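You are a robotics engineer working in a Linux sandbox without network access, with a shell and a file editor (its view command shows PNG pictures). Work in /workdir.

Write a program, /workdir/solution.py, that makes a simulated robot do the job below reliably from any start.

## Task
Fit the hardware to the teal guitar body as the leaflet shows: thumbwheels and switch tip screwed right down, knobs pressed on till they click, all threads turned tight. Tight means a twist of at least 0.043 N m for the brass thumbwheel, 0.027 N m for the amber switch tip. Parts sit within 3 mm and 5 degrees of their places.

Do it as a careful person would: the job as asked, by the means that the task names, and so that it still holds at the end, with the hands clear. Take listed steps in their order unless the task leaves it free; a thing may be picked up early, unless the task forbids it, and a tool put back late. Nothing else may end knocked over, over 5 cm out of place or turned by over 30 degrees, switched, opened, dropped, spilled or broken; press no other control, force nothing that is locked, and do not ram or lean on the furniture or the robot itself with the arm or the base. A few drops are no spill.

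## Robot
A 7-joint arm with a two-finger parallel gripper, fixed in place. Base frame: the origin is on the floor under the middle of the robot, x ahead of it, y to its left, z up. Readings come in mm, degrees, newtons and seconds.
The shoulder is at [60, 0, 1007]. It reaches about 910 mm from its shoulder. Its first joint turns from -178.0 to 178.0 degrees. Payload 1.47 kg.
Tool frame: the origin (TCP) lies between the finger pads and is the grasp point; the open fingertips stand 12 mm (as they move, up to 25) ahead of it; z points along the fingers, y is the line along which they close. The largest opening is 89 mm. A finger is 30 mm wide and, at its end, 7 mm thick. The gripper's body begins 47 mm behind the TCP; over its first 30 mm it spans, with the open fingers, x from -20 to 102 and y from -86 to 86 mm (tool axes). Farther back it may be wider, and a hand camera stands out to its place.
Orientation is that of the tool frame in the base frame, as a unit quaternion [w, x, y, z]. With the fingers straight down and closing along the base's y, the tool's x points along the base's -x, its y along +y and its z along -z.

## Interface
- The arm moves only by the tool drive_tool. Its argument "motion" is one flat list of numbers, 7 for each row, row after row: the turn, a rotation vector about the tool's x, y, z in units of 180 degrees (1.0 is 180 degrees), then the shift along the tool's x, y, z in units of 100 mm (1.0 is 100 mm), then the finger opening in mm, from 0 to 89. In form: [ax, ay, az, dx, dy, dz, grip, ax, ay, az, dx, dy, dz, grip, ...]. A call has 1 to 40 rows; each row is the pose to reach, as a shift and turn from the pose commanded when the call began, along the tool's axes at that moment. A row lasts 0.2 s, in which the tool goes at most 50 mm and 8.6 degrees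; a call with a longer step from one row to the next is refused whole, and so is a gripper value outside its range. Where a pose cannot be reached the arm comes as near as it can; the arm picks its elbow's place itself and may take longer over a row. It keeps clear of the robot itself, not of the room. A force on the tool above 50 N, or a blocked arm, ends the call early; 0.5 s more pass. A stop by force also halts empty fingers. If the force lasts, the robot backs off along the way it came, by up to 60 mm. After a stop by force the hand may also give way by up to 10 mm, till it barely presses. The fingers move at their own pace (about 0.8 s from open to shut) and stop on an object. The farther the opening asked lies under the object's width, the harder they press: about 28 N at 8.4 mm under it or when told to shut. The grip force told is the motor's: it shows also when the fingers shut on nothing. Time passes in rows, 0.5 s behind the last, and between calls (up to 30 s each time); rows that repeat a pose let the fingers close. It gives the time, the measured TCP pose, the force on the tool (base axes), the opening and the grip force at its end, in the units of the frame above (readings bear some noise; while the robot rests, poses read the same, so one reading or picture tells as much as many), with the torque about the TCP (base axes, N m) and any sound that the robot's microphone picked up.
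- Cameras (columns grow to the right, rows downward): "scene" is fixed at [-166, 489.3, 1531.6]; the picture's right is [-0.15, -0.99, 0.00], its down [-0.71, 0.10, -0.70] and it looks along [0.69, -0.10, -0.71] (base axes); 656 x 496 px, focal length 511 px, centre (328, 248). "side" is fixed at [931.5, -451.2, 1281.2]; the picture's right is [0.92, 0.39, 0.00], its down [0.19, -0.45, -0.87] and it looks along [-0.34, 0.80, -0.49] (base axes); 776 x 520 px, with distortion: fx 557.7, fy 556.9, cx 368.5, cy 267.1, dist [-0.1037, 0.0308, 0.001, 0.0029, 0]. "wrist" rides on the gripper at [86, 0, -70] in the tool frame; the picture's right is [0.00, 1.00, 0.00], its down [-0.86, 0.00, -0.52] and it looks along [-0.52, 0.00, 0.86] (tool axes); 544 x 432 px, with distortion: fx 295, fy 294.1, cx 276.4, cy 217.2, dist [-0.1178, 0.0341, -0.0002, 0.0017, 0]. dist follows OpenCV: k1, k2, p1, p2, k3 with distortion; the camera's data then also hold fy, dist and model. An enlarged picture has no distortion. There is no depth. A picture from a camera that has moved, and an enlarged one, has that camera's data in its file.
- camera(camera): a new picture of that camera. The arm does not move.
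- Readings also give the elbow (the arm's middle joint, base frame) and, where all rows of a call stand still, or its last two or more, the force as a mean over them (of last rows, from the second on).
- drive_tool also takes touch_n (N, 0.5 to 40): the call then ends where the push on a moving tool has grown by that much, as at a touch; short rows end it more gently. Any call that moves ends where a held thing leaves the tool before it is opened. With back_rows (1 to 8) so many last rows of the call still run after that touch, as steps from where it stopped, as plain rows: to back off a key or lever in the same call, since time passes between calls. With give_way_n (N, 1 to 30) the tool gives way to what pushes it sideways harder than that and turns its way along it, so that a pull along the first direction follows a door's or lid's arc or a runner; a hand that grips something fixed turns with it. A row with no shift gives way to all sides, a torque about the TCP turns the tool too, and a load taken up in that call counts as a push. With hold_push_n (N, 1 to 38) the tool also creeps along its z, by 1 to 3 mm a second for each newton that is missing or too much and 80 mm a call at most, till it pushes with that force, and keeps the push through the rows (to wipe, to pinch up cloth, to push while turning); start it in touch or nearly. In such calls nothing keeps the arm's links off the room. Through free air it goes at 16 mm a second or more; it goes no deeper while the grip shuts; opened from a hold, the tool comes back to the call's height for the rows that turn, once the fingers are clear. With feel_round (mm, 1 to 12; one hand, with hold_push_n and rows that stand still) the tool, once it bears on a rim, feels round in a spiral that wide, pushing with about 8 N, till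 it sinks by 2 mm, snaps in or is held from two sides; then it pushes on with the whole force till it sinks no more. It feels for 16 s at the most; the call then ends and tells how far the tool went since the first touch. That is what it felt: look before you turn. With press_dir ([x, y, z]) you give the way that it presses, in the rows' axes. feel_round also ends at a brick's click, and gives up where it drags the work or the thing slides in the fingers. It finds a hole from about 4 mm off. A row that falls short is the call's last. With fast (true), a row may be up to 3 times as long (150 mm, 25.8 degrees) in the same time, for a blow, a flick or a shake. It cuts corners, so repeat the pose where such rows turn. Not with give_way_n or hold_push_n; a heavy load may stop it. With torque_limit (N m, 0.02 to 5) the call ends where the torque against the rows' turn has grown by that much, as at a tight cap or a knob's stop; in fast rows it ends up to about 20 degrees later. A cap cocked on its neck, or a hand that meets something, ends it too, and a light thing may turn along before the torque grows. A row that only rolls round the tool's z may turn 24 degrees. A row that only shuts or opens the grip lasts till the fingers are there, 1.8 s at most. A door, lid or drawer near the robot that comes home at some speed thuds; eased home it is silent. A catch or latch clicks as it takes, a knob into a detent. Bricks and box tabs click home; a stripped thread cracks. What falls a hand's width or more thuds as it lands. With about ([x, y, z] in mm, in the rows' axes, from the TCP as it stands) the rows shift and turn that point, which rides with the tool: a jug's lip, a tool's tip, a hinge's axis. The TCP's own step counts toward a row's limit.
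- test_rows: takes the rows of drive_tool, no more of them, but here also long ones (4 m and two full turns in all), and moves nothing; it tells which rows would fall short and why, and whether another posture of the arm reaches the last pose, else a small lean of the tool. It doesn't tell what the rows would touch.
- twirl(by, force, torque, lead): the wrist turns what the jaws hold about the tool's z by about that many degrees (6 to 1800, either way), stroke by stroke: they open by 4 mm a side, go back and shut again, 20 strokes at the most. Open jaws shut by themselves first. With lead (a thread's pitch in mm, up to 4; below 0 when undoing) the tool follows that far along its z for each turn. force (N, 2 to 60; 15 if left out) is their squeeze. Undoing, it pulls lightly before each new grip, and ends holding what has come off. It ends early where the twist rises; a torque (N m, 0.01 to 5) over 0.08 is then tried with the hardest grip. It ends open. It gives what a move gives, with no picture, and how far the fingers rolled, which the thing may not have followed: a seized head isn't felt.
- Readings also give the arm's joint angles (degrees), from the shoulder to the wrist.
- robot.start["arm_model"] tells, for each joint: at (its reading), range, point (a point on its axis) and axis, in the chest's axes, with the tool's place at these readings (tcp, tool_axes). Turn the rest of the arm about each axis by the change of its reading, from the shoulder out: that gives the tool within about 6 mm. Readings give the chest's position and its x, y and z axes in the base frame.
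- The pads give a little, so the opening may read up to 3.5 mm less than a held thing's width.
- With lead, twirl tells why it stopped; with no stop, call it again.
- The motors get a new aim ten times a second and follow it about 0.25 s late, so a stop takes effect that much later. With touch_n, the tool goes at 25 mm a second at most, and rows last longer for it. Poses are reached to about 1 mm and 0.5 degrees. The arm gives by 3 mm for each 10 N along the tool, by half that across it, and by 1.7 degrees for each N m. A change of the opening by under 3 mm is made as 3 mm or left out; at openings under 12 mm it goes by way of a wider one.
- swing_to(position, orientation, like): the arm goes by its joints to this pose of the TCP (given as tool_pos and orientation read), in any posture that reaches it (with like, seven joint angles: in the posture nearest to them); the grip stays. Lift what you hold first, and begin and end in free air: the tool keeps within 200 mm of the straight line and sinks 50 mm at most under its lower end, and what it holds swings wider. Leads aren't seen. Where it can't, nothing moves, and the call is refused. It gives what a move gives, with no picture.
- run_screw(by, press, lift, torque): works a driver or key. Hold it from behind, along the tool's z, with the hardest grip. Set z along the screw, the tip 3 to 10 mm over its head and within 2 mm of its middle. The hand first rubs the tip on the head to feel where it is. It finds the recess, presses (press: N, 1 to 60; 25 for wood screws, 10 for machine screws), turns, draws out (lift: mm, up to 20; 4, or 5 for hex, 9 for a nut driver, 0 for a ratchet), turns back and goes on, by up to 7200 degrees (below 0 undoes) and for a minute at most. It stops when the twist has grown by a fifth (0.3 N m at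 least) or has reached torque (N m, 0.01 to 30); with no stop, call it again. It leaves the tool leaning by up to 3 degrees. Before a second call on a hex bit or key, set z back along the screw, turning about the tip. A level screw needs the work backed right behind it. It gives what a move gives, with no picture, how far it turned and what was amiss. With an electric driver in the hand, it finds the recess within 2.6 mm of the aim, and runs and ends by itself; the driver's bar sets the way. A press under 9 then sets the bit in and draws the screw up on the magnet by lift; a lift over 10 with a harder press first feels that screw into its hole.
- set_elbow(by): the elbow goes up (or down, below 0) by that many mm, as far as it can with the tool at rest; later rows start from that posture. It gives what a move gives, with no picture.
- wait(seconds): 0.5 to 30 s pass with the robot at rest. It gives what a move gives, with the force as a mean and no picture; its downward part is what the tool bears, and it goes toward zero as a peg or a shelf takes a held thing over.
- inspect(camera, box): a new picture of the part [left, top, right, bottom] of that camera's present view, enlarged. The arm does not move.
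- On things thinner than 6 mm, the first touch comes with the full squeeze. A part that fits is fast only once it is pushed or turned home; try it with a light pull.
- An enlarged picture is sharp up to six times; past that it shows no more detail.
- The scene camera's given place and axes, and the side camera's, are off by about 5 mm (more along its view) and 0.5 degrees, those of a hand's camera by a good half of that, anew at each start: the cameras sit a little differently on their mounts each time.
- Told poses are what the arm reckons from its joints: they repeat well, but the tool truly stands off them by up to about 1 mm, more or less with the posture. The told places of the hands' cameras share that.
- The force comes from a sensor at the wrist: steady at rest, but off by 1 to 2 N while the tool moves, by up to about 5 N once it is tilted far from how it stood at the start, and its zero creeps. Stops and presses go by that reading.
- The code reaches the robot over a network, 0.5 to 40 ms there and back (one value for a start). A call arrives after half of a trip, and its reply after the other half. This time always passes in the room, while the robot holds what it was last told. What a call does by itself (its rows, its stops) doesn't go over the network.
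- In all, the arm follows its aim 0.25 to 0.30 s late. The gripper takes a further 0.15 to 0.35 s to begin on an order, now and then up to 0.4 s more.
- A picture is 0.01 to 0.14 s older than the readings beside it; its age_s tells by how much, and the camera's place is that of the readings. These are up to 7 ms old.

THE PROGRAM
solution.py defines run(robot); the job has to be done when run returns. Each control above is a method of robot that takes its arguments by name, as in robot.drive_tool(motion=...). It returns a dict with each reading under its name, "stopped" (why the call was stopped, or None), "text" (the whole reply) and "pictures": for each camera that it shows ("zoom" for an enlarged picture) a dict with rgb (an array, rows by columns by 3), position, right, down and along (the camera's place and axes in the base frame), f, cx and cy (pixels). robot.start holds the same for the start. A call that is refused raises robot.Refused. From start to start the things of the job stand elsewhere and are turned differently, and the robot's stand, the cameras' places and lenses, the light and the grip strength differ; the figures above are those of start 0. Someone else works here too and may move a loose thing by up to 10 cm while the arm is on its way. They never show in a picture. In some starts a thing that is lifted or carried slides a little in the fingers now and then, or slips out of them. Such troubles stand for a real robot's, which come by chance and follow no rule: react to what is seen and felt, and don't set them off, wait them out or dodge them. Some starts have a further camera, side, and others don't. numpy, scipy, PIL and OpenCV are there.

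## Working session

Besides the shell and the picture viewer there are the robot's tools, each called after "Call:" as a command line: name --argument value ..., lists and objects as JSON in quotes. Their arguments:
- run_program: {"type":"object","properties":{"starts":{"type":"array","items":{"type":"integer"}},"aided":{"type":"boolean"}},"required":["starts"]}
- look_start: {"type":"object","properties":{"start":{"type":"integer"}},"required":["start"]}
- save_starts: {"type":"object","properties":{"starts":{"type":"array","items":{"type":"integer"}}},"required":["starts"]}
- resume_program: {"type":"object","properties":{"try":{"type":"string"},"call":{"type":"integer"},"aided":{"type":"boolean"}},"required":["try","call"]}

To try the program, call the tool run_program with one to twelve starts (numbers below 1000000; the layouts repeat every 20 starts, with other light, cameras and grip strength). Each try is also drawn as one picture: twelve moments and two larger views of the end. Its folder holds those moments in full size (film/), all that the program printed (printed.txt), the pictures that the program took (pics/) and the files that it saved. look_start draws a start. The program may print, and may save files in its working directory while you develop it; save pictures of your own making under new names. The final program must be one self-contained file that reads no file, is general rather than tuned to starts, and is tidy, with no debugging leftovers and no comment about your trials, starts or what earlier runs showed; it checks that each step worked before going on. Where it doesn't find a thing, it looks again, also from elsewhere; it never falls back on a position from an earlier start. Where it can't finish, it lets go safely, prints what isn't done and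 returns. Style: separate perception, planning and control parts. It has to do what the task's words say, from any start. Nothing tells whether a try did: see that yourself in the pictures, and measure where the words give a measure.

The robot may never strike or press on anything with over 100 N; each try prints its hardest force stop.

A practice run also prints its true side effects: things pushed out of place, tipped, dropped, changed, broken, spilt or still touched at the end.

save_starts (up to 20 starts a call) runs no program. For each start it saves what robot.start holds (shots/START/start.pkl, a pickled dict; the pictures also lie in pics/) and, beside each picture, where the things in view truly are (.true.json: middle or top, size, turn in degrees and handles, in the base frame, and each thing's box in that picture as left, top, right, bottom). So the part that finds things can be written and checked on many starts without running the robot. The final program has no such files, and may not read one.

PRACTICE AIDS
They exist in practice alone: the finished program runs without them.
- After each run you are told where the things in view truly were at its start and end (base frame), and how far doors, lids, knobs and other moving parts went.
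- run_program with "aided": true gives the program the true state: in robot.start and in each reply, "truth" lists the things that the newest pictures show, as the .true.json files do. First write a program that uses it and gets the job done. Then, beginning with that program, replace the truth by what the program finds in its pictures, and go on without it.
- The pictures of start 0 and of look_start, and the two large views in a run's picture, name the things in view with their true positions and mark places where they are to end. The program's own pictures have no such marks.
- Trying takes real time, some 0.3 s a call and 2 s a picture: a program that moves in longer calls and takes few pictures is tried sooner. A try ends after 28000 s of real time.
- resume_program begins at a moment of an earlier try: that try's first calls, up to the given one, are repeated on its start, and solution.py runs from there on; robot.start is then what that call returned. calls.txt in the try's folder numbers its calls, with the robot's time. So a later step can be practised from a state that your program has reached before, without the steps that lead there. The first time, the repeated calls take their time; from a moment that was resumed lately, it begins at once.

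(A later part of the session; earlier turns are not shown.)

```bash
cd /workdir && ls && ls dev && cat dev/cases.txt && cat dev/mk.sh && wc -l src/*.py && cat dev/r.py 2>/dev/null | head -80
```

```text
__pycache__
dev
pics
runs
shots
solution.py
src
src_v1
src_v2
start0
view
L
a.py
base.py
cal4.pkl
cands.pkl
cases.txt
e0.py
e1.py
e2.py
e3.py
e4.py
e5.py
ed.py
f1.py
g1.pkl
g1.py
g2.py
geo.py
harness.py
k.py
lib.py
m.py
mk.sh
mont.py
par.sh
r.py
s1.py
s2.py
sum.py
t1.py
t10.py
t11.py
t12.py
t13.py
t14.py
t15.py
t16.py
t17.py
t18.py
t19.py
t2.py
t20.py
t21.py
t22.py
t23.py
t24.py
t25.py
t26.py
t3.py
t30.py
t31.py
t32.py
t33.py
t34.py
t35.py
t36.py
t37.py
t38.py
t39.py
t4.py
t40.py
t41.py
t42.py
t43.py
t5.py
t6.py
t7.py
t8.py
t9.py
tile.py
tr.py
vis0.py
x1.py
024_start59 95 1 [1]
024_start54 91 1 [1]
024_start56 29 0 [0,1]
024_start55 52 0 [0,1]
024_start61 594 11 [11]
#!/bin/bash
# usage: mk.sh dev files...   builds a development solution.py
cd /workdir; cat src/[a-z]_*.py dev/harness.py $(for f in "$@"; do echo dev/$f.py; done) > solution.py; python3 -m py_compile solution.py
   499 src/a_geometry.py
   772 src/b_perception.py
   426 src/c_planning.py
   347 src/d_control.py
   417 src/e_job.py
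  2461 total

# ---------------- resume after a drop: dev/cases.txt lists try, call, state, steps
def run(robot):
    cases=[]
    for l in open('/workdir/dev/cases.txt'):
        name,call,k,steps=l.split(); t=[float(x.split()[1]) for x in open(f'/workdir/runs/{name}/calls.txt') if x.split()[0]==call][0]
        cases.append((abs(t-robot.start['time']),name,int(k),eval(steps)))
    _,name,k,steps=min(cases); log('CASE',name)
    j=resume(robot,f'/workdir/runs/{name}/state{k}.pkl',[]); arm=j.arm; SPY[0].n=0
    arm.aim=arm.pose; arm.grip=j.hand.clear=min(89,arm.opening)
    b=j.bench; gone=min((t for t in b.loose if t.kind is STEPS[steps[0]].kind),key=lambda t:-t.score,default=None)
    if gone and name not in('024_start54','024_start61'): b.loose.remove(gone); b.obstacles+=b.rack_of(gone)
    try:
        j.recover(STEPS[steps[0]])
        for s in steps: j.do(STEPS[s])
        j.withdraw()
    except Exception: print(traceback.format_exc())
```

```bash
cd /workdir && cat src/e_job.py
```

```text
# =============================================================================
# The job
# =============================================================================

class Job:
    ATTEMPTS = 14
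    HOVER = 32.0    # how high over the guitar's top a part is held to be looked at
    BOARD_SPOTS = ((345, -55), (345, 55)), ((-315, 55), (-315, -55))
    SEARCH_SPOTS = ((-110, -40), (90, 0), *BOARD_SPOTS[0], *BOARD_SPOTS[1], (-480, 0), (500, 0),
                    (-330, 220), (-250, -130), (350, 220), (300, -130), (50, -130), (50, 190))

    def __init__(self, robot):
        self.robot = robot
        self.arm = Arm(robot)
        self.kinematics = self.arm.kinematics
        self.hand = Hand(self.arm)
        self.camera = Camera(self.arm)
        self.bench = None
        self.done = set()
        self.bumps = []     # where the fingers met something on their way to the present part
        self.last_seen = self.arm.pose[:3, 3]   # where the search for a part begins
        self.slant = 0      # changes after each setback, so that things are seen from elsewhere

    # ---- moving and looking

    def planner(self, without=None):
        """A planner for the bench as it is, but for the part that is to be taken."""
        bench = self.bench
        relief = bench.relief([thing for thing in bench.loose if thing is not without])
        if without:
            relief.add(bench.rack_of(without) + self.bumps)
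        return Planner(self.kinematics, relief)

    def go(self, target):
        arm = self.arm
        if arm.cramped or abs(arm.joints[4]) > 125:
            self.unwind()
        arm.raise_elbow()
        points = [hand_points(round(arm.opening)), hand_points(round(arm.grip))]
        points += [arm.held.points] if arm.held else []
        arm.travel(self.planner().way(arm.aim, target, np.vstack(points)))

    def unwind(self):
        """Brings the arm back to its usual posture, high over the table and toward the guitar."""
        arm, kinematics = self.arm, self.kinematics
        arm.move(raised(arm.aim, 40), stride=20)
        high = raised(kinematics.drawn_in(arm.aim), max(0, USUAL_TABLE + 300 - arm.aim[2, 3]))
        arm.move(high, stride=30)
        bearing = kinematics.bearing(self.bench.guitar[:3, 3])
        position = apply(shift(*kinematics.shoulder[:2], high[2, 3]) @ turn(z=bearing), (420, 0, 0))
        try:
            arm.swing(tool_pose(position, bearing, 15))
        except self.robot.Refused:
            arm.follow(kinematics.arc(arm.aim, tool_pose(position, bearing, 15)))

    def face(self, point, distance, yaw=None, slant=0):
        """Brings the open hand's camera over the point. Returns whether the arm can."""
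        for other in (0, 1):
            pose = self.planner().viewpoint(self.camera.mount, point, distance, yaw, self.slant + slant + other)
            if pose is not None:
                self.arm.grip = 89.0
                with suppress(Cramped):
                    self.go(pose)
                    return True
        return False

    # ---- finding the guitar and the parts

    def guitar_spots(self):
        """Where the fixed cameras show something teal, and then all round the robot."""
        level = USUAL_TABLE + BODY_HEIGHT
        for name in [name for name in ('scene', 'side') if name in self.robot.start['pictures']]:
            picture = self.robot.camera(camera=name)['pictures'][name]
            yield from (pose[:3, 3] for pose in teal_bodies([View(picture)], level))
        for bearing in (0, 35, -35, 70, -70):
            yield apply(turn(z=bearing), (500, 0, level))

    def locate_guitar(self):
        """The guitar's pose, from an overview and then from close by."""
        arm = self.arm
        for spot in self.guitar_spots():
            pose = aimed_pose(self.camera.mount, spot, 380, self.kinematics.bearing(spot), 28)
            if self.kinematics.strain(pose) == np.inf:
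                continue
            arm.move(raised(arm.aim, max(0, spot[2] + 200 - arm.aim[2, 3])))
            arm.swing(pose)
            arm.wait()
            rough = find_guitar(self.camera.look(), spot[2])
            log('overview', rough and (pose_step(rough.pose), rough.score)) #dev
            if rough and rough.score > 0.5:
                fit = self.measure_guitar(rough.pose)
                if fit.score > 0.45:
                    return fit.pose
        raise Setback('the guitar is not to be seen')

    def measure_guitar(self, guess):
        arm, camera = self.arm, self.camera
        pose = tool_pose(apply(guess, (-60, 10, 90)), heading(guess[:3, 1]), 10)
        if self.bench:
            self.go(pose)
        else:
            arm.travel(self.kinematics.arc(arm.aim, pose))
            if not camera.calibrate():
                arm.move(arm.aim @ turn(z=20), rest=1)
                camera.calibrate()
        views = [camera.look_past(apply(guess, box_corners(*ranges, (0, 20))))
                 for ranges in (((-140, 110), (-115, 50)), ((-115, 25), (-50, 50)))]
        shape = self.bench.assembly() if self.bench else GUITAR
        fit = fit_shape(shape, guess, views, (5, 5, 8, 0.01, 0.01, 2), search=12)
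        log('guitar', pose_step(fit.pose), fit.score) #dev
        return fit

    def relocate_guitar(self):
        fit = self.measure_guitar(self.bench.guitar)
        self.bench.guitar = fit.pose if fit.score > 0.55 else self.locate_guitar()

    def survey(self):
        """Finds the two boards and the parts on them."""
        bench, pairs = self.bench, []
        for spots in self.BOARD_SPOTS:
            views = [self.camera.look_ahead() for spot in spots if self.face(
                apply(bench.guitar, (*spot, -BODY_HEIGHT)), 280, heading(bench.guitar[:3, 1]))]
            board = find_board(views, bench.table)
            bench.boards += [] if board is None else [board]
            pairs += [views] if views else []
        for views in pairs:
            bench.update(views)
        log('survey', len(bench.boards), bench) #dev

    def look_round(self, point, kind, slant=0):
        """Notes the parts round the point, and searches hard for a missing one of this kind."""
        if self.face(point, 260, slant=slant):
            view = self.camera.look_ahead()
            self.bench.update([view])
            if self.bench.lacks(kind):
                self.bench.seek(kind, view)
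            log('round', point, self.bench) #dev

    def examine(self, thing):
        """Looks at a part from close by. Returns it as measured, with the picture, or None."""
        bench, found, view = self.bench, None, None
        for slant in range(1 + (thing.score > bench.SURE)):
            if not found and self.face(thing.middle, 220, slant=slant):
                view = self.camera.look_at(thing.kind.shape, thing.pose, 10).behind(bench.blockers())
                found = bench.measure(thing.kind, thing.pose, [view], bench.relief())
                log('examine', thing, found) #dev
                show('examine', [view], found) #dev
                found = found if found and found.score > 0.55 else None
        bench.loose = [other for other in bench.loose if other is not thing and not (found and found.rivals(other))]
        bench.refuted += [] if found else [thing]
        if view:
            bench.update([self.camera.look_ahead()], keep=found)
        return found and (found, view)

    def find(self, kind):
        """A loose part of this kind that has just been seen from close by, with that picture."""
        bench = self.bench
        spots = [apply(bench.guitar, (*spot, -BODY_HEIGHT / 2)) for spot in self.SEARCH_SPOTS]
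        for _ in range(len(spots) + 1):
            while bench.best(kind):
                self.last_seen = bench.best(kind).middle
                sighting = self.examine(bench.best(kind))
                if sighting:
                    return sighting
            spots.sort(key=lambda spot: -np.linalg.norm(spot - self.last_seen))
            if spots:
                self.look_round(spots.pop(), kind)
        bench.refuted.clear()
        raise Setback(f'no {kind.name} is to be seen')

    # ---- taking and putting

    def plan(self, thing, step):
        guitar = self.bench.guitar
        transfer = self.planner(thing).route(thing, guitar @ step.seat(step.kind.rest), guitar)
        if not transfer:
            self.bumps.clear()
            self.make_room(thing)
            raise Setback(f'the fingers cannot get at the {thing.kind.name}')
        log('plan', transfer) #dev
        return transfer

    def make_room(self, thing):
        """Slides the guitar a little away from a part that lies close beside it."""
        arm, bench = self.arm, self.bench
        shove = thing.middle[2] < bench.guitar[2, 3] - 10 and self.planner().shove(bench.guitar, thing.middle)
        if not shove:
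            return
        tool, inward = shove
        length = min(20, 40 - np.linalg.norm(bench.guitar[:3, 3] - bench.first_place))
        if length > 5:
            arm.grip = self.hand.clear = 0.0
            self.go(self.hand.stand_off(tool))
            if self.hand.reach(tool):
                bench.guitar = shift(*self.hand.slide((6 + length) * inward) - 6 * inward) @ bench.guitar
            self.hand.let_go()
            self.relocate_guitar()

    def stand_over(self, stance):
        self.arm.grip = self.hand.clear = stance.opening
        self.go(self.hand.stand_off(stance.tool))

    def pick(self, step):
        """Takes a part for the step and returns its transfer; None if it lies in its place already."""
        bench, kind = self.bench, step.kind
        seen, first_view = self.find(kind)
        if bench.sits(step, seen, kind.rest):
            bench.loose.remove(seen)
            return None
        self.stand_over(self.plan(seen, step).take)
        view = self.camera.look_at(kind.shape, seen.pose, 10).behind(bench.blockers())
        thing = bench.measure(kind, seen.pose, [first_view, view], bench.relief())
        log('measured', thing) #dev
        show('take', [first_view, view], thing) #dev
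        if not thing or thing.score < 0.6 * seen.score:
            raise Setback(f'the {kind.name} is no longer where it was')
        bench.loose[bench.loose.index(seen)] = thing
        transfer = self.plan(thing, step)
        self.stand_over(transfer.take)
        if not self.hand.reach(transfer.take.tool):
            self.bumps += [apply(self.arm.pose, sole) for sole in fingertip_soles(self.arm.opening)]
            raise Setback(f'the fingers met something beside the {kind.name}')
        bench.loose.remove(thing)
        self.hand.take(kind, transfer.take, transfer.grasp.width)
        bench.obstacles += bench.rack_of(thing)
        self.bumps.clear()
        return transfer

    def lay_down(self, stance):
        arm = self.arm
        self.go(raised(stance.tool, 12))
        self.hand.clear = stance.opening
        arm.wait()
        arm.tare()
        self.hand.sink(stance.tool[2, 3] - 8)
        self.bench.add(arm.held.thing(arm.pose))
        self.hand.let_go()

    def put_aside(self):
        """Lays the held part on a free spot of the guitar's top."""
        planner, held = self.planner(), self.arm.held
        part = self.arm.pose @ held.pose
        stances = (planner.putting(held, raised(stage, height)) for height in (0, 6, 12)
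                   for stage in planner.stages(held.kind, part, self.bench.guitar))
        self.lay_down(next(filter(None, stances), held.origin))

    def hover(self, stance):
        """Holds the part over its place, a little aside so that the camera sees both."""
        tool = raised(stance.tool, self.bench.guitar[2, 3] + self.HOVER - stance.part[2, 3])
        aside = apply(turn(z=camera_side(tool)), (-12 - 20 * max(0, tool[2, 0]), 0, 0))
        tool = shift(*aside) @ tool
        points = np.vstack([hand_points(round(self.arm.opening)), self.arm.held.points])
        self.go(raised(tool, max(0, 5 - self.planner().relief.clearance(apply(tool, points), 4))))

    def measure_grip(self):
        arm, held = self.arm, self.arm.held
        view = self.camera.look_at(held.kind.shape, arm.pose @ held.pose, 7)
        fit = fit_held(held, arm.pose, view)
        show('held', [view], Thing(held.kind, fit.pose)) #dev
        if fit.score < 0.35:
            raise Setback(f'the {held.kind.name} does not sit in the fingers as it should')
        held.pose = inverse(arm.pose) @ fit.pose

    def put(self, step, stance):
        """Carries the held part to its place, puts it on and lets go."""
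        arm, bench, kind = self.arm, self.bench, step.kind
        for _ in range(4):
            self.hover(stance)
            self.measure_grip()
            view = self.camera.look_past(apply(bench.guitar @ step.seat(kind.rest), kind.shape.bounds(20)))
            lost = not bench.track_guitar(view)
            if lost:
                self.relocate_guitar()
            seat = bench.guitar @ step.seat(kind.rest) if lost else bench.measure_seat(step, view)
            planned, stance = stance, self.planner().putting(arm.held, seat, stance.part)
            if not stance:
                break
            if lost or turn_between(planned.tool, stance.tool) > 20:
                continue
            self.hand.clear = stance.opening
            tool = raised(stance.tool, seat[2, 3] - stance.part[2, 3])
            proud = max(0, stance.part[2, 3] - seat[2, 3] - stance.clearance)   # the fingertips land first
            if self.hand.put_on(tool, kind.entry - kind.rest, proud + 1.1) < proud + 2.2:
                return self.hand.let_go()
            self.hand.lift()
        raise Setback(f'the {kind.name} did not go onto its place')

    def look_at_place(self, step, height):
        """The part at the step's place as seen from here, or None; and whether the guitar was there."""
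        bench, shape = self.bench, step.kind.shape
        view = self.camera.look_at(shape, bench.guitar @ step.seat(height), 22)
        there = bench.track_guitar(view.behind([(shape, bench.guitar @ step.seat(height))]), step)
        return bench.measure_mounted(step, height, view), there

    def is_seated(self, step, height, facing=True):
        """Whether the step's part is in its place; in doubt it is looked at from elsewhere."""
        bench = self.bench
        thing, there = self.look_at_place(step, height) if facing else (None, True)
        for _ in range(2):
            if thing and bench.sits(step, thing, height):
                break
            if not there:
                self.relocate_guitar()
            if self.face(apply(bench.guitar, (*step.place, height)), 170):
                thing, there = self.look_at_place(step, height)
            if there:
                break
        if thing and bench.sits(step, thing, height):
            bench.fitted[step] = bench.snug(step, thing)
            return True
        bench.fitted.pop(step, None)
        if thing:
            bench.add(thing)
        return False

    def fasten(self, step):
        arm, bench, kind = self.arm, self.bench, step.kind
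        bearing = self.kinematics.bearing(apply(bench.guitar, (*step.place, 0)))
        if kind.twist:
            width = kind.holds[0].width
            fingertips = kind.home + min(3, kind.shape.high[2] - 5.5)
            point = apply(bench.guitar, (*step.place, fingertips + fingertip_reach(width)))
            arm.grip = self.hand.clear = width + 10
            self.go(tool_pose(point + (0, 0, 25), bearing + 110))
            self.hand.screw(kind, point)
        if kind.clicks and arm.clicks == self.clicks:
            top = kind.rest + kind.shape.high[2] + fingertip_reach(0)
            tool = tool_pose(apply(bench.guitar, (*step.place, top)), bearing)
            arm.grip = self.hand.clear = 0.0
            self.go(raised(tool, 15))
            if not self.hand.press(tool):
                raise Setback(f'the {kind.name} did not click')
        if (kind.twist or kind.clicks) and not self.is_seated(step, kind.home, facing=bool(kind.twist)):
            raise Setback(f'the {kind.name} is not right down')

    # ---- the steps

    def recover(self, step):
        """Frees the hand, and looks where the part has got to."""
        arm, bench = self.arm, self.bench
        self.slant += 1
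        if arm.held:
            return self.put_aside()
        self.last_seen = np.r_[arm.pose[:2, 3], bench.guitar[2, 3] - BODY_HEIGHT / 2]
        self.hand.let_go()
        near = np.hypot(*(self.last_seen - apply(bench.guitar, (*step.place, 0)))[:2]) < 60
        if not (near and self.is_seated(step, step.kind.rest, facing=False)):
            self.look_round(self.last_seen, step.kind)
            if bench.lacks(step.kind):
                self.look_round(self.last_seen, step.kind, slant=1)

    def do(self, step):
        """Does a step of the leaflet, and tries again after each setback."""
        troubled, self.clicks = False, self.arm.clicks
        for _ in range(self.ATTEMPTS):
            log('=====', step.kind.name, step.place) #dev
            try:
                if troubled:
                    self.recover(step)
                    troubled = False
                if step not in self.bench.fitted:
                    transfer = self.pick(step)
                    if transfer and transfer.staged:
                        self.lay_down(transfer.put)
                        continue
                    if transfer:
                        self.put(step, transfer.put)
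                    if not self.is_seated(step, step.kind.rest):
                        raise Setback(f'the {step.kind.name} does not sit in its place')
                self.fasten(step)
                self.done.add(step)
                self.slant = 0
                return
            except Exception as setback:
                print(f'Trying again: {setback}.')
                log('' if isinstance(setback, Setback) else 'FAULT ' + traceback.format_exc()) #dev
                troubled = True
        raise Setback(f'the {step.kind.name} could not be fitted')

    def review(self):
        """Looks once more at the parts that nothing holds down, and fits again what has left its place."""
        facing = self.face(apply(self.bench.guitar, (-10, 0, 0)), 210)
        for step in STEPS:
            if step.kind in UNFASTENED and not self.is_seated(step, step.kind.home, facing):
                self.done.discard(step)
                self.do(step)

    def work(self):
        self.bench = Bench(self.locate_guitar())
        self.survey()
        for step in STEPS:
            self.do(step)
        log('REVIEW') #dev
        self.review()

    def withdraw(self):
        """Lays down what the hand holds, and takes the hand clear of the work."""
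        arm = self.arm
        if arm.held:
            self.put_aside()
        elif arm.squeeze > 3:
            self.hand.let_go()
        arm.move(raised(arm.aim, max(0, USUAL_TABLE + 220 - arm.aim[2, 3])), rest=1)


def run(robot):
    job = Job(robot)
    for task in (job.work, job.withdraw):
        try:
            task()
        except Exception as setback:
            print(f'Stopped: {setback}.')
            log('' if isinstance(setback, Setback) else 'FAULT ' + traceback.format_exc()) #dev
    missing = [step.kind.name for step in STEPS if step not in job.done]
    print('Not done: ' + ', '.join(missing) + '.' if missing else 'All the hardware is fitted.')
```

Call:
resume_program --try "024_start54" --call 91 --aided true

```text
start 54: the program ran to its end; ended at 417 s after 123 calls; force stops 0; side effects: none; picture: runs/027_start54/film.png
truly, at the start (base frame, mm): teal guitar body middle [471.0, 252.0, 773.0], turned -44.0 degrees; black bridge pickup middle [746.0, 143.0, 758.0], turned 123.0 degrees; cream pickup ring middle [670.0, 43.0, 752.0], turned -60.0 degrees; gold neck pickup middle [827.0, 11.0, 761.0], turned 141.0 degrees; cream pickup ring middle [741.0, -61.0, 751.0], turned 49.0 degrees; six-saddle bridge middle [301.0, 528.0, 755.0], turned 45.0 degrees; black tailpiece middle [334.0, 560.0, 754.0], turned 45.0 degrees; white control plate middle [198.0, 424.0, 757.0], turned -45.0 degrees; brass thumbwheel middle [242.0, 525.0, 757.0], turned -45.0 degrees; black dome knob middle [197.0, 501.0, 757.0], turned -45.0 degrees; brass thumbwheel middle [298.0, 468.0, 757.0], turned -45.0 degrees; black dome knob middle [236.0, 462.0, 757.0], turned -45.0 degrees; amber switch tip middle [275.0, 424.0,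 757.0], turned -45.0 degrees; hardware board middle [262.0, 488.0, 750.0], turned -45.0 degrees
truly, at the end (base frame, mm): teal guitar body middle [481.0, 237.0, 773.0], turned -45.0 degrees; black bridge pickup middle [746.0, 143.0, 758.0], turned 123.0 degrees; cream pickup ring middle [670.0, 43.0, 752.0], turned -60.0 degrees; gold neck pickup middle [827.0, 11.0, 761.0], turned 141.0 degrees; cream pickup ring middle [741.0, -61.0, 751.0], turned 49.0 degrees; six-saddle bridge middle [303.0, 531.0, 755.0], turned 46.0 degrees; black tailpiece middle [334.0, 560.0, 754.0], turned 45.0 degrees; white control plate middle [198.0, 424.0, 757.0], turned -45.0 degrees; brass thumbwheel middle [408.0, 257.0, 789.0], turned -172.0 degrees; black dome knob middle [197.0, 501.0, 757.0], turned -45.0 degrees; brass thumbwheel middle [460.0, 310.0, 789.0], turned -66.0 degrees; black dome knob middle [236.0, 462.0, 757.0], turned -45.0 degrees; amber switch tip middle [275.0, 424.0, 757.0], turned -45.0 degrees; hardware board middle [262.0, 488.0, 750.0], turned -45.0 degrees; guitar hardware leaflet middle [760.0, 470.0, 873.0], turned -42.0 degrees
Trying again: the fingers cannot get at the thumbwheel.
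```

```bash
cd /workdir && cat src/c_planning.py
```

```text
# =============================================================================
# Planning
# =============================================================================

def tool_pose(position, yaw, pitch=0.0):
    """Fingers down, the camera's side toward yaw, and the fingers leaning that way by pitch."""
    return shift(*position) @ turn(z=yaw) @ turn(x=180) @ turn(y=pitch)


def aimed_pose(mount, point, distance, yaw, pitch):
    """The tool's pose at which a camera on this mount has the point in the middle of its picture."""
    pose = tool_pose((0, 0, 0), yaw, pitch)
    return shift(*point - apply(pose @ mount, (0, 0, distance))) @ pose


def camera_side(pose):
    return heading(pose[:3, 1]) + 90


def between(start, end, share):
    """The pose on the straight way from start to end."""
    pose = start @ turn(*share * pose_step(inverse(start) @ end)[3:])
    pose[:3, 3] = start[:3, 3] + share * (end - start)[:3, 3]
    return pose


def straight_rows(start, end, stride=40.0):
    length = np.linalg.norm((end - start)[:3, 3])
    count = int(max(length / stride, turn_between(start, end) / 8)) + 1
    return [between(start, end, (k + 1) / count) for k in range(count)]


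def thinned(poses, stride=38.0):
    """Rows along a finely sampled way, after its first pose."""
    rows = [poses[0]]
    for pose, following in zip(poses[1:], poses[2:]):
        if np.linalg.norm((following - rows[-1])[:3, 3]) > stride or turn_between(rows[-1], following) > 8:
            rows.append(pose)
    return rows[1:] + poses[-1:]


class Kinematics:
    """The arm's joints, from the model that the robot tells."""

    def __init__(self, start):
        model = start['arm_model']
        chest = shift(*start['chest position'])
        chest[:3, :3] = np.array(start['chest axes']).T
        self.zero = np.array(model['at'])
        self.low, self.high = np.array(model['range']).T
        self.points = apply(chest, model['point'])
        self.axes = unit(np.array(model['axis']) @ chest[:3, :3].T)
        self.tool = chest @ shift(*model['tcp'])
        self.tool[:3, :3] = Rotation.from_matrix(
            chest[:3, :3] @ np.array(model['tool_axes']).T).as_matrix()
        self.shoulder = self.points[0]
        self.postures = {}

    def forward(self, joints):
        """The tool's pose, and a point and the direction of each joint's axis."""
        turns = Rotation.from_rotvec(self.axes * (joints - self.zero)[:, None], degrees=True)
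        pose, points, axes = np.eye(4), [], []
        for point, axis, matrix in zip(self.points, self.axes, turns.as_matrix()):
            points.append(apply(pose, point))
            axes.append(pose[:3, :3] @ axis)
            link = shift(*(point - matrix @ point))
            link[:3, :3] = matrix
            pose = pose @ link
        return pose @ self.tool, np.array(points), np.array(axes)

    def bearing(self, position):
        return heading(np.asarray(position) - self.shoulder)

    def roll(self, pose):
        """About the last joint's angle: zero where the camera is on the hand's outer side."""
        return wrap(self.bearing(pose[:3, 3]) - camera_side(pose))

    def drawn_in(self, pose, radius=450.0):
        """The pose, moved toward the robot till it is within the radius."""
        out = (pose[:3, 3] - self.shoulder) * (1, 1, 0)
        return shift(*unit(out) * min(0, radius - np.linalg.norm(out))) @ pose

    def arc(self, start, end, stride=40.0):
        """Rows that lead round the robot, and never roll the wrist toward its stop."""
        polar, leans = [], []
        for pose in (start, end):
            x, y, z = pose[:3, 3]
            radius = np.hypot(x - self.shoulder[0], y - self.shoulder[1])
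            polar.append(np.array([radius, self.bearing(pose[:3, 3]), z, self.roll(pose)]))
            leans.append(inverse(tool_pose(pose[:3, 3], camera_side(pose))) @ pose)
        change = polar[1] - polar[0]
        length = np.linalg.norm(change[:3] * (1, np.radians(max(polar[0][0], polar[1][0])), 1))
        angle = abs(change[1] - change[3]) + np.linalg.norm(pose_step(inverse(leans[0]) @ leans[1]))
        count, poses = int(max(length, 5 * angle) / stride) + 1, []
        for share in np.arange(1, count + 1) / count:
            radius, bearing, z, roll = polar[0] + share * change
            position = apply(shift(*self.shoulder[:2], z) @ turn(z=bearing), (radius, 0, 0))
            poses.append(tool_pose(position, bearing - roll) @ between(*leans, share))
        return poses

    def solve(self, target):
        """Joint angles, elbow up and well inside their ranges, or None."""
        joints = np.array([self.bearing(target[:3, 3]), 20, 0, 80, 0, 70, self.roll(target)])
        low, high = self.low + 8, self.high - 8
        low[3] = 32
        for _ in range(40):
            pose, points, axes = self.forward(joints)
            error = np.r_[(target - pose)[:3, 3] / 300,
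                          Rotation.from_matrix(target[:3, :3] @ pose[:3, :3].T).as_rotvec()]
            if np.linalg.norm(error) < 1e-3:
                return joints
            slopes = np.vstack([np.cross(axes, pose[:3, 3] - points).T / 300, axes.T])
            step = np.degrees(slopes.T @ np.linalg.solve(slopes @ slopes.T + 1e-3 * np.eye(6), error))
            joints = np.clip(joints + step * min(1, 20 / abs(step).max()), low, high)
        return None

    def strain(self, pose):
        """A cost that grows as the wrist nears its stops or straightens; infinite out of reach."""
        key = tuple(np.round(np.r_[pose[:3, 3] / 12, pose[:3, 1:3].ravel() * 12]))
        if key not in self.postures:
            self.postures[key] = self.solve(pose) if abs(self.roll(pose)) < 140 else None
        joints = self.postures[key]
        if joints is None or abs(joints[4]) > 90 or abs(joints[6]) > 152:
            return np.inf
        return 0.4 * (joints[6] / 140) ** 2 + 0.4 * (joints[4] / 75) ** 2 + np.clip((22 - joints[5]) / 12, 0, 3)

    def elbow_sag(self, joints):
        """How far the elbow stands beside the upright plane through the shoulder and the wrist."""
        _, (_, shoulder, _, elbow, _, wrist, _), _ = self.forward(joints)
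        return abs((elbow - shoulder) @ unit(np.cross(wrist - shoulder, (0, 0, 1))))


@dataclass
class Grasp:
    tool: np.ndarray    # the tool's pose in the part's frame
    width: float
    cost: float = 0.0


def pad_contact(tool, width, face):
    """The points of a face that the pad covers."""
    x, _, z = apply(inverse(tool), face).T
    end = fingertip_reach(width) - 1.1
    return face[(abs(x) < 14) & (z < end) & (z > end - 28)]


def leaning_hand(pitch, width):
    """The hand closing along x at this pitch, and the corners of its fingertips."""
    tool = tool_pose((0, 0, 0), 90, pitch)
    return tool, apply(tool, box_corners((-15, 15), (0,), (fingertip_reach(width),)))


def standing_tools(kind, hold):
    """The hand at a standing part: leaning, deep or shallow, off the middle; each with its cost."""
    strip = box_corners((0,), np.arange(-60, 61, 2), hold.levels)
    floors = np.arange(-3, hold.heights[1] - 1, 0.5 if hold.heights[1] < 8 else 1.5)
    slides = np.arange(-12, 13, 3) if kind.round else np.arange(-2, 3) * hold.length / 8
    for pitch, floor in itertools.product((0, 15, -15, 30, -30, 42, -42, 55, -55), floors):
        tool, corners = leaning_hand(pitch, hold.width)
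        tool = raised(tool, floor - corners[:, 2].min())
        covered = pad_contact(tool, hold.width, strip)
        for slide in slides if len(covered) else ():
            yield shift(y=slide - covered[:, 1].mean()) @ tool, abs(slide) / 25 + abs(pitch) / 60


def lying_tools(kind, hold):
    """The hand at a round part on its side: a corner of the fingertips reaches toward the floor."""
    radius = hold.width / 2
    gaps = [gap for gap in (0.6, 1.5, 3, 5.5) if gap < radius - 3]
    for side, pitch, gap, height in itertools.product(
            (1, -1), (30, 36, 42, 48, 55, 62, 70, 90), gaps, np.arange(2, 15, 1.5)):
        tool, corners = leaning_hand(side * pitch, hold.width)
        _, y, z = corners.mean(0) if pitch == 90 else corners[(side * corners[:, 1]).argmax()]
        cost = abs(height - np.mean(hold.heights)) / 25 + (gap > 3)
        yield shift(0, side * (radius - gap) - y, height - z) @ tool, cost


def endwise_grasps(kind):
    """Grasps on the two ends of a round part on its side."""
    radius, _, length = kind.shape.high
    for depth, slide in itertools.product((radius - 1, 2.5), (0, -5, 5, -10, 10)):
        tool = shift(slide, depth - fingertip_reach(length), length / 2) @ turn(x=-90)
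        yield Grasp(tool, length, 2.5 + abs(slide) / 25 + 1 / depth)


@lru_cache(maxsize=None)
def grasps(kind, lying, inverted):
    """The ways to close the fingers on a part, best first; more contact makes a better grasp."""
    found = list(endwise_grasps(kind)) if lying and kind.rolls else []
    sides = [np.eye(4), kind.flipped(np.eye(4))]
    for hold, side in itertools.product(kind.holds, sides if lying and kind.chamfer else [sides[inverted]]):
        frame = side @ turn(z=90 * hold.lengthwise) @ shift(x=hold.offset)
        face = box_corners((0,), np.arange(1 - hold.length / 2, hold.length / 2), hold.levels)
        for tool, cost in (lying_tools if lying else standing_tools)(kind, hold):
            contact = pad_contact(tool, hold.width, face)
            length, height = np.ptp(contact, axis=0)[1:] + 0.5 if len(contact) else (0, 0)
            if height > 0.4 and (kind.round or length > 5):
                cost += hold.cost + 4 / min(height, 12) + (0 if kind.round else 6 / length)
                found.append(Grasp(frame @ tool, hold.width, cost))
    return sorted(found, key=lambda grasp: grasp.cost)


def points_down(tool):
    """Whether the fingers point down, and close about level, well enough to work at the table."""
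    return abs(tool[2, 1]) <= 0.6 and tool[2, 2] < -0.05


def way_up(tool):
    """The steepest direction in which the hand can move with its pads in their planes."""
    return unit(np.array([0, 0, 1]) - tool[:3, 1] * tool[2, 1])


def levelled(thing):
    """The part's pose if it did not lean sideways."""
    across, along = unit(thing.pose[:3, 0] * (1, 1, 0)), thing.pose[:3, 1]
    up = unit(np.cross(across, along))
    pose = shift(*thing.middle)
    pose[:3, :3] = np.c_[across, np.cross(up, across), up]
    return pose @ shift(*-thing.kind.shape.middle)


@dataclass
class Stance:
    """The hand round a part."""
    part: np.ndarray
    tool: np.ndarray
    opening: float
    clearance: float    # of the fingertips, over what lies under them
    cost: float


@dataclass
class Transfer:
    grasp: Grasp
    take: Stance
    put: Stance
    staged: bool = False    # the part is only laid down, to be taken again another way

    @property
    def cost(self):
        return self.grasp.cost + self.take.cost + self.put.cost


def staged(transfer):
    return transfer and replace(transfer, staged=True)


class Planner:
    """Finds poses of the hand that are in reach and clear of the relief."""
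    SLACK = 1.5     # a part may be let go this far over where it comes to rest
    STAGES = (-135, 95), (-60, 105), (110, -90), (120, 90)     # free spots on the guitar's top,
    RIM_STAGES = (-162, 0), (-156, 55), (-156, -55)            # and some that a level hand can get at

    def __init__(self, kinematics, relief):
        self.kinematics, self.relief = kinematics, relief

    def stance(self, part, grasp):
        """The hand at the part with as much room as there is; reach is not checked."""
        tool = part @ grasp.tool
        slope = abs(tool[2, 1])
        if not points_down(tool):
            return None
        closed = self.relief.clearance(apply(tool, hand_points(round(grasp.width))), 1)
        if closed < 0.2:
            return None
        way = [shift(*way_up(tool) * height) @ tool for height in ((0, 12, 24) if slope > 0.1 else (0,))]
        stances = []
        for spare, margin, cost in ((12, 3, 0.0), (8, 2, 0.3), (5, 1, 0.8)):
            opening = min(89, round(grasp.width + spare))
            room = min(closed, *(self.relief.clearance(apply(pose, hand_points(opening)), margin)
                                 for pose in way))
            if room >= 0.2:
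                cost += 3 * max(0, -0.2 - tool[2, 0])     # the camera would see things edge-on
                cost += 7 * (tool[2, 2] > -0.4)    # a nearly level hand is the last resort
                cost += 3 * slope + 0.5 * max(0, 1.5 - room) + 0.08 * max(0, 4.5 - room)
                stances.append(Stance(part, tool, opening, room, cost))
        return min(stances, key=lambda stance: stance.cost, default=None)

    def best_stance(self, parts, grasp, limit=np.inf):
        """The cheapest stance under the limit, for a part in any of these poses."""
        best = None
        for part in sorted(parts, key=lambda part: abs(self.kinematics.roll(part @ grasp.tool))):
            stance = self.stance(part, grasp)
            if stance and stance.cost < limit:
                stance.cost += self.kinematics.strain(raised(stance.tool, 60))
                if stance.cost < limit:
                    best, limit = stance, stance.cost
        return best

    def goals(self, kind, pose):
        return [raised(pose, self.SLACK) @ spin for spin in kind.spins]

    def putting(self, held, goal, near=None):
        """The stance for a part as it sits in the hand, turned as it is at near if that can be."""
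        grasp = Grasp(inverse(held.pose), held.width)
        goals = self.goals(held.kind, goal)
        choices = [goals] if near is None else [[min(goals, key=lambda pose: turn_between(pose, near))], goals]
        stances = (self.best_stance([raised(pose, extra) for pose in poses], grasp)
                   for poses in choices for extra in (0, 1.5, 3))
        return next(filter(None, stances), None)

    def transfer(self, kind, start, goals):
        """The best way to take a part at the start and to put it at one of the goals, or None."""
        starts = [start @ spin for spin in kind.spins]
        best, limit = None, 12.0
        for grasp in grasps(kind, kind.is_lying(start), tilt(start) >= 135):
            if grasp.cost >= limit:
                break
            fitting = [goal for goal in goals if points_down(goal @ grasp.tool)]
            take = fitting and self.best_stance(starts, grasp, limit - grasp.cost)
            put = take and self.best_stance(fitting, grasp, limit - grasp.cost - take.cost)
            if put:
                best = Transfer(grasp, take, put)
                limit = best.cost - 0.1
        return best

    def is_free(self, points, margin):
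        """Whether the points lie over a level patch with nothing on it."""
        return np.ptp(self.relief.under(points, margin)) == 0

    def stages(self, kind, start, guitar):
        """Poses on the guitar's top in which a part could be laid down on its way."""
        for spot in self.STAGES:
            place = guitar @ shift(*spot)
            poses = [place, place @ turn(z=90)]
            if kind.is_lying(start):
                yaw = self.kinematics.bearing(place[:3, 3]) - 90
                poses = [shift(*place[:3, 3]) @ turn(z=yaw + off) @ shift(z=kind.shape.high[0]) @ turn(x=90)
                         for off in (-62, 62, -40, 40, 0)]
            for pose in poses:
                if self.is_free(apply(pose, kind.shape.shell), 6):
                    yield pose

    def turning_over(self, thing, guitar):
        """The next transfer for a wheel that is not right side up, or None.

        It is let go leaning so that it falls the right way. One that is upside down is first stood on edge,
        and before that laid where there is room, if need be.
        """
        kind = thing.kind

        def goals(spots, lean, height):
            places = [guitar @ shift(*spot, height) for spot in spots]
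            return [place @ turn(z=yaw) @ turn(x=lean) @ shift(*-kind.shape.middle) @ turn(z=spin)
                    for place in places if self.is_free(apply(place, circle_points(15, 0)), 12)
                    for yaw in range(0, 360, 20) for spin in (0, 180)]

        choices = (goals(self.STAGES, 45, 11), goals(self.STAGES, 45, 17),
                   goals(self.STAGES + self.RIM_STAGES, 96, 11.5), goals(self.STAGES, 180, 4))
        return next(filter(None, (self.transfer(kind, thing.pose, choice) for choice in choices)), None)

    def route(self, thing, seat, guitar):
        """The transfer to the seat or, if that is awkward, to a stage on the way; None if there is neither."""
        kind = thing.kind
        if kind.chamfer and tilt(thing.pose) > 45:
            return staged(self.turning_over(thing, guitar))
        seats = self.goals(kind, seat)
        direct = self.transfer(kind, thing.pose, seats)
        limit = direct.cost - 1 if direct else np.inf
        if limit < 2.5:
            return direct
        onward = ((self.transfer(kind, stage, seats), stage) for stage in self.stages(kind, thing.pose, guitar))
        stages = itertools.islice((pair for pair in onward if pair[0]), 5)
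        for second, stage in sorted(stages, key=lambda pair: pair[0].cost):
            for start in (thing.pose, levelled(thing)):
                first = self.transfer(kind, start, self.goals(kind, stage))
                if first and first.cost + second.cost < limit:
                    return staged(first)
        return direct

    def shove(self, guitar, point):
        """The shut hand 6 mm off the guitar's flank near the point, and the way to the flank; or None."""
        rim, along = resample(apply(guitar, OUTLINE), 10)
        distances = np.linalg.norm((rim - point)[:, :2], axis=1)
        for k, side in itertools.product(np.argsort(distances), (0, 180)):
            inward = np.cross(along[k], (0, 0, 1))
            tool = tool_pose(rim[k] - 21 * inward + (0, 0, fingertip_reach(0) - 11), heading(inward) + side)
            if distances[k] < 60 and self.relief.clearance(apply(tool, hand_points(0)), 3) > 2 and (
                    self.kinematics.strain(tool) < 2):
                return tool, inward
        return None

    def viewpoint(self, mount, point, distance, yaw=None, slant=0):
        """A pose of the tool from which its camera has the point in the middle, or None.

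        The camera's side is toward yaw if that can be. Each slant gives another direction of view.
        """
        bearing = self.kinematics.bearing(point)
        yaws = [bearing + turned for turned in np.roll((0, 35, -35), -slant)]
        pitches = np.roll((31, 20, 40, 10, 50, 0), -slant)
        choices = [] if yaw is None or abs(wrap(yaw - bearing)) > 70 else [(yaw, 24), (yaw, 31)]
        for limit in (1.0, 4.0):
            for yaw, pitch in choices + list(itertools.product(yaws, pitches)):
                pose = aimed_pose(mount, point, distance, yaw, pitch)
                lift = max(0, 15 - self.relief.clearance(apply(pose, hand_points(89)), 8))
                if lift < 60 and self.kinematics.strain(raised(pose, lift)) < limit:
                    return raised(pose, lift)
        return None

    def leg(self, start, end, points):
        """Rows round the robot that rise as far as these points of the tool's frame need to clear things."""
        poses = [start] + self.kinematics.arc(start, end, 10)
        levels = np.array([pose[2, 3] for pose in poses])
        needed = levels + [10 - self.relief.clearance(apply(pose, points), 6) for pose in poses]
        apart = 10 * abs(np.arange(len(poses))[:, None] - np.arange(len(poses)))
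        ramps = (needed - np.maximum(0, apart - 20)).max(1)
        heights = np.minimum(np.maximum.accumulate(ramps), np.maximum.accumulate(ramps[::-1])[::-1])
        poses = [raised(pose, max(0, rise)) for pose, rise in zip(poses, heights - levels)]
        return straight_rows(start, poses[0], 25) + thinned(poses) + straight_rows(poses[-1], end, 25)

    def way(self, start, end, points):
        """Rows from start to end. What is tall or far out is passed on the robot's side."""
        def trouble(rows):
            climb = max(row[2, 3] for row in rows) - max(start[2, 3], end[2, 3])
            return max(0, climb - 100) + 20 * sum(self.kinematics.strain(row) == np.inf for row in rows[1:-1])

        direct = self.leg(start, end, points)
        if not trouble(direct):
            return direct
        stops = [start, *map(self.kinematics.drawn_in, (start, end)), end]
        for k in (1, 2):
            stops[k] = raised(stops[k], max(0, 10 - self.relief.clearance(apply(stops[k], points), 6)))
        return min(direct, [row for a, b in zip(stops, stops[1:]) for row in self.leg(a, b, points)],
                   key=trouble)
```

```bash
cd /workdir && ls runs | tail -3 && cat dev/L && grep -v -E '^\s*$' runs/027_start54/printed.txt | cut -c1-170 | grep -v -E 'seek|round' | head -120
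```

```text
025_start59
026_start59
027_start54
#!/usr/bin/env python3
"""usage: L run from to [width] [-q]  log lines between two calls; truth only where it changed; -q: no plain call lines"""
import sys,glob,re,ast
q='-q' in sys.argv; A=[a for a in sys.argv[1:] if a!='-q']
d=sorted(glob.glob(f'/workdir/runs/*{A[0]}'))[-1]; a,b=int(A[1]),int(A[2]); W=int(A[3]) if len(A)>3 else 220
n=0; seen=[]
for l in open(d+'/log.txt'):
    l=l.rstrip()
    m=re.match(r'   \[(\d+)\]',l)
    if m: n=int(m.group(1))
    if l.startswith('   [T]'):
        k=int(l.split()[1]); body=l.split(None,2)[2] if len(l.split())>2 else ''
        items=[(x,(int(p),int(r),int(z)),int(y),int(t)) for x,p,r,z,y,t in re.findall(r"(\S+) (-?\d+),(-?\d+),(-?\d+) y(-?\d+) t(\d+)",body)]
        items+=[(x.split()[-1][:6],(round(float(p)),round(float(r)),round(float(z))),round(float(y)),int(t)) for x,p,r,z,y,t in re.findall(r"'name': '([^']+)', 'centre': \[(\S+), (\S+), (\S+)\], 'size': \[[^\]]*\], 'yaw': (\S+), 'tilt': (\d+)",body)]
        new=[i for i in items if not any(i[0]==s[0] and max(abs(u-v) for u,v in zip(i[1],s[1]))<=1 and abs(i[3]-s[3])<2 and (abs(i[2]-s[2])<3 or i[0] in('thumbw','knob') ) for s in seen)]
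        seen+=new
        if new and a<=k<=b and k>1: print('  T',k,' | '.join(f"{i[0]} {i[1][0]},{i[1][1]},{i[1][2]} y{i[2]} t{i[3]}" for i in new)[:W])
        continue
    if a<=n<=b:
        if q and m and "['" not in l: continue
        l=re.sub(r'(\d\.\d\d)\d+',r'\1',l.strip()); l=re.sub('  +',' ',l); l=re.sub(r' q\[[^\]]*\]','',l) if W<300 else l
        print(l[:W])
Trying again: the fingers cannot get at the thumbwheel.
```

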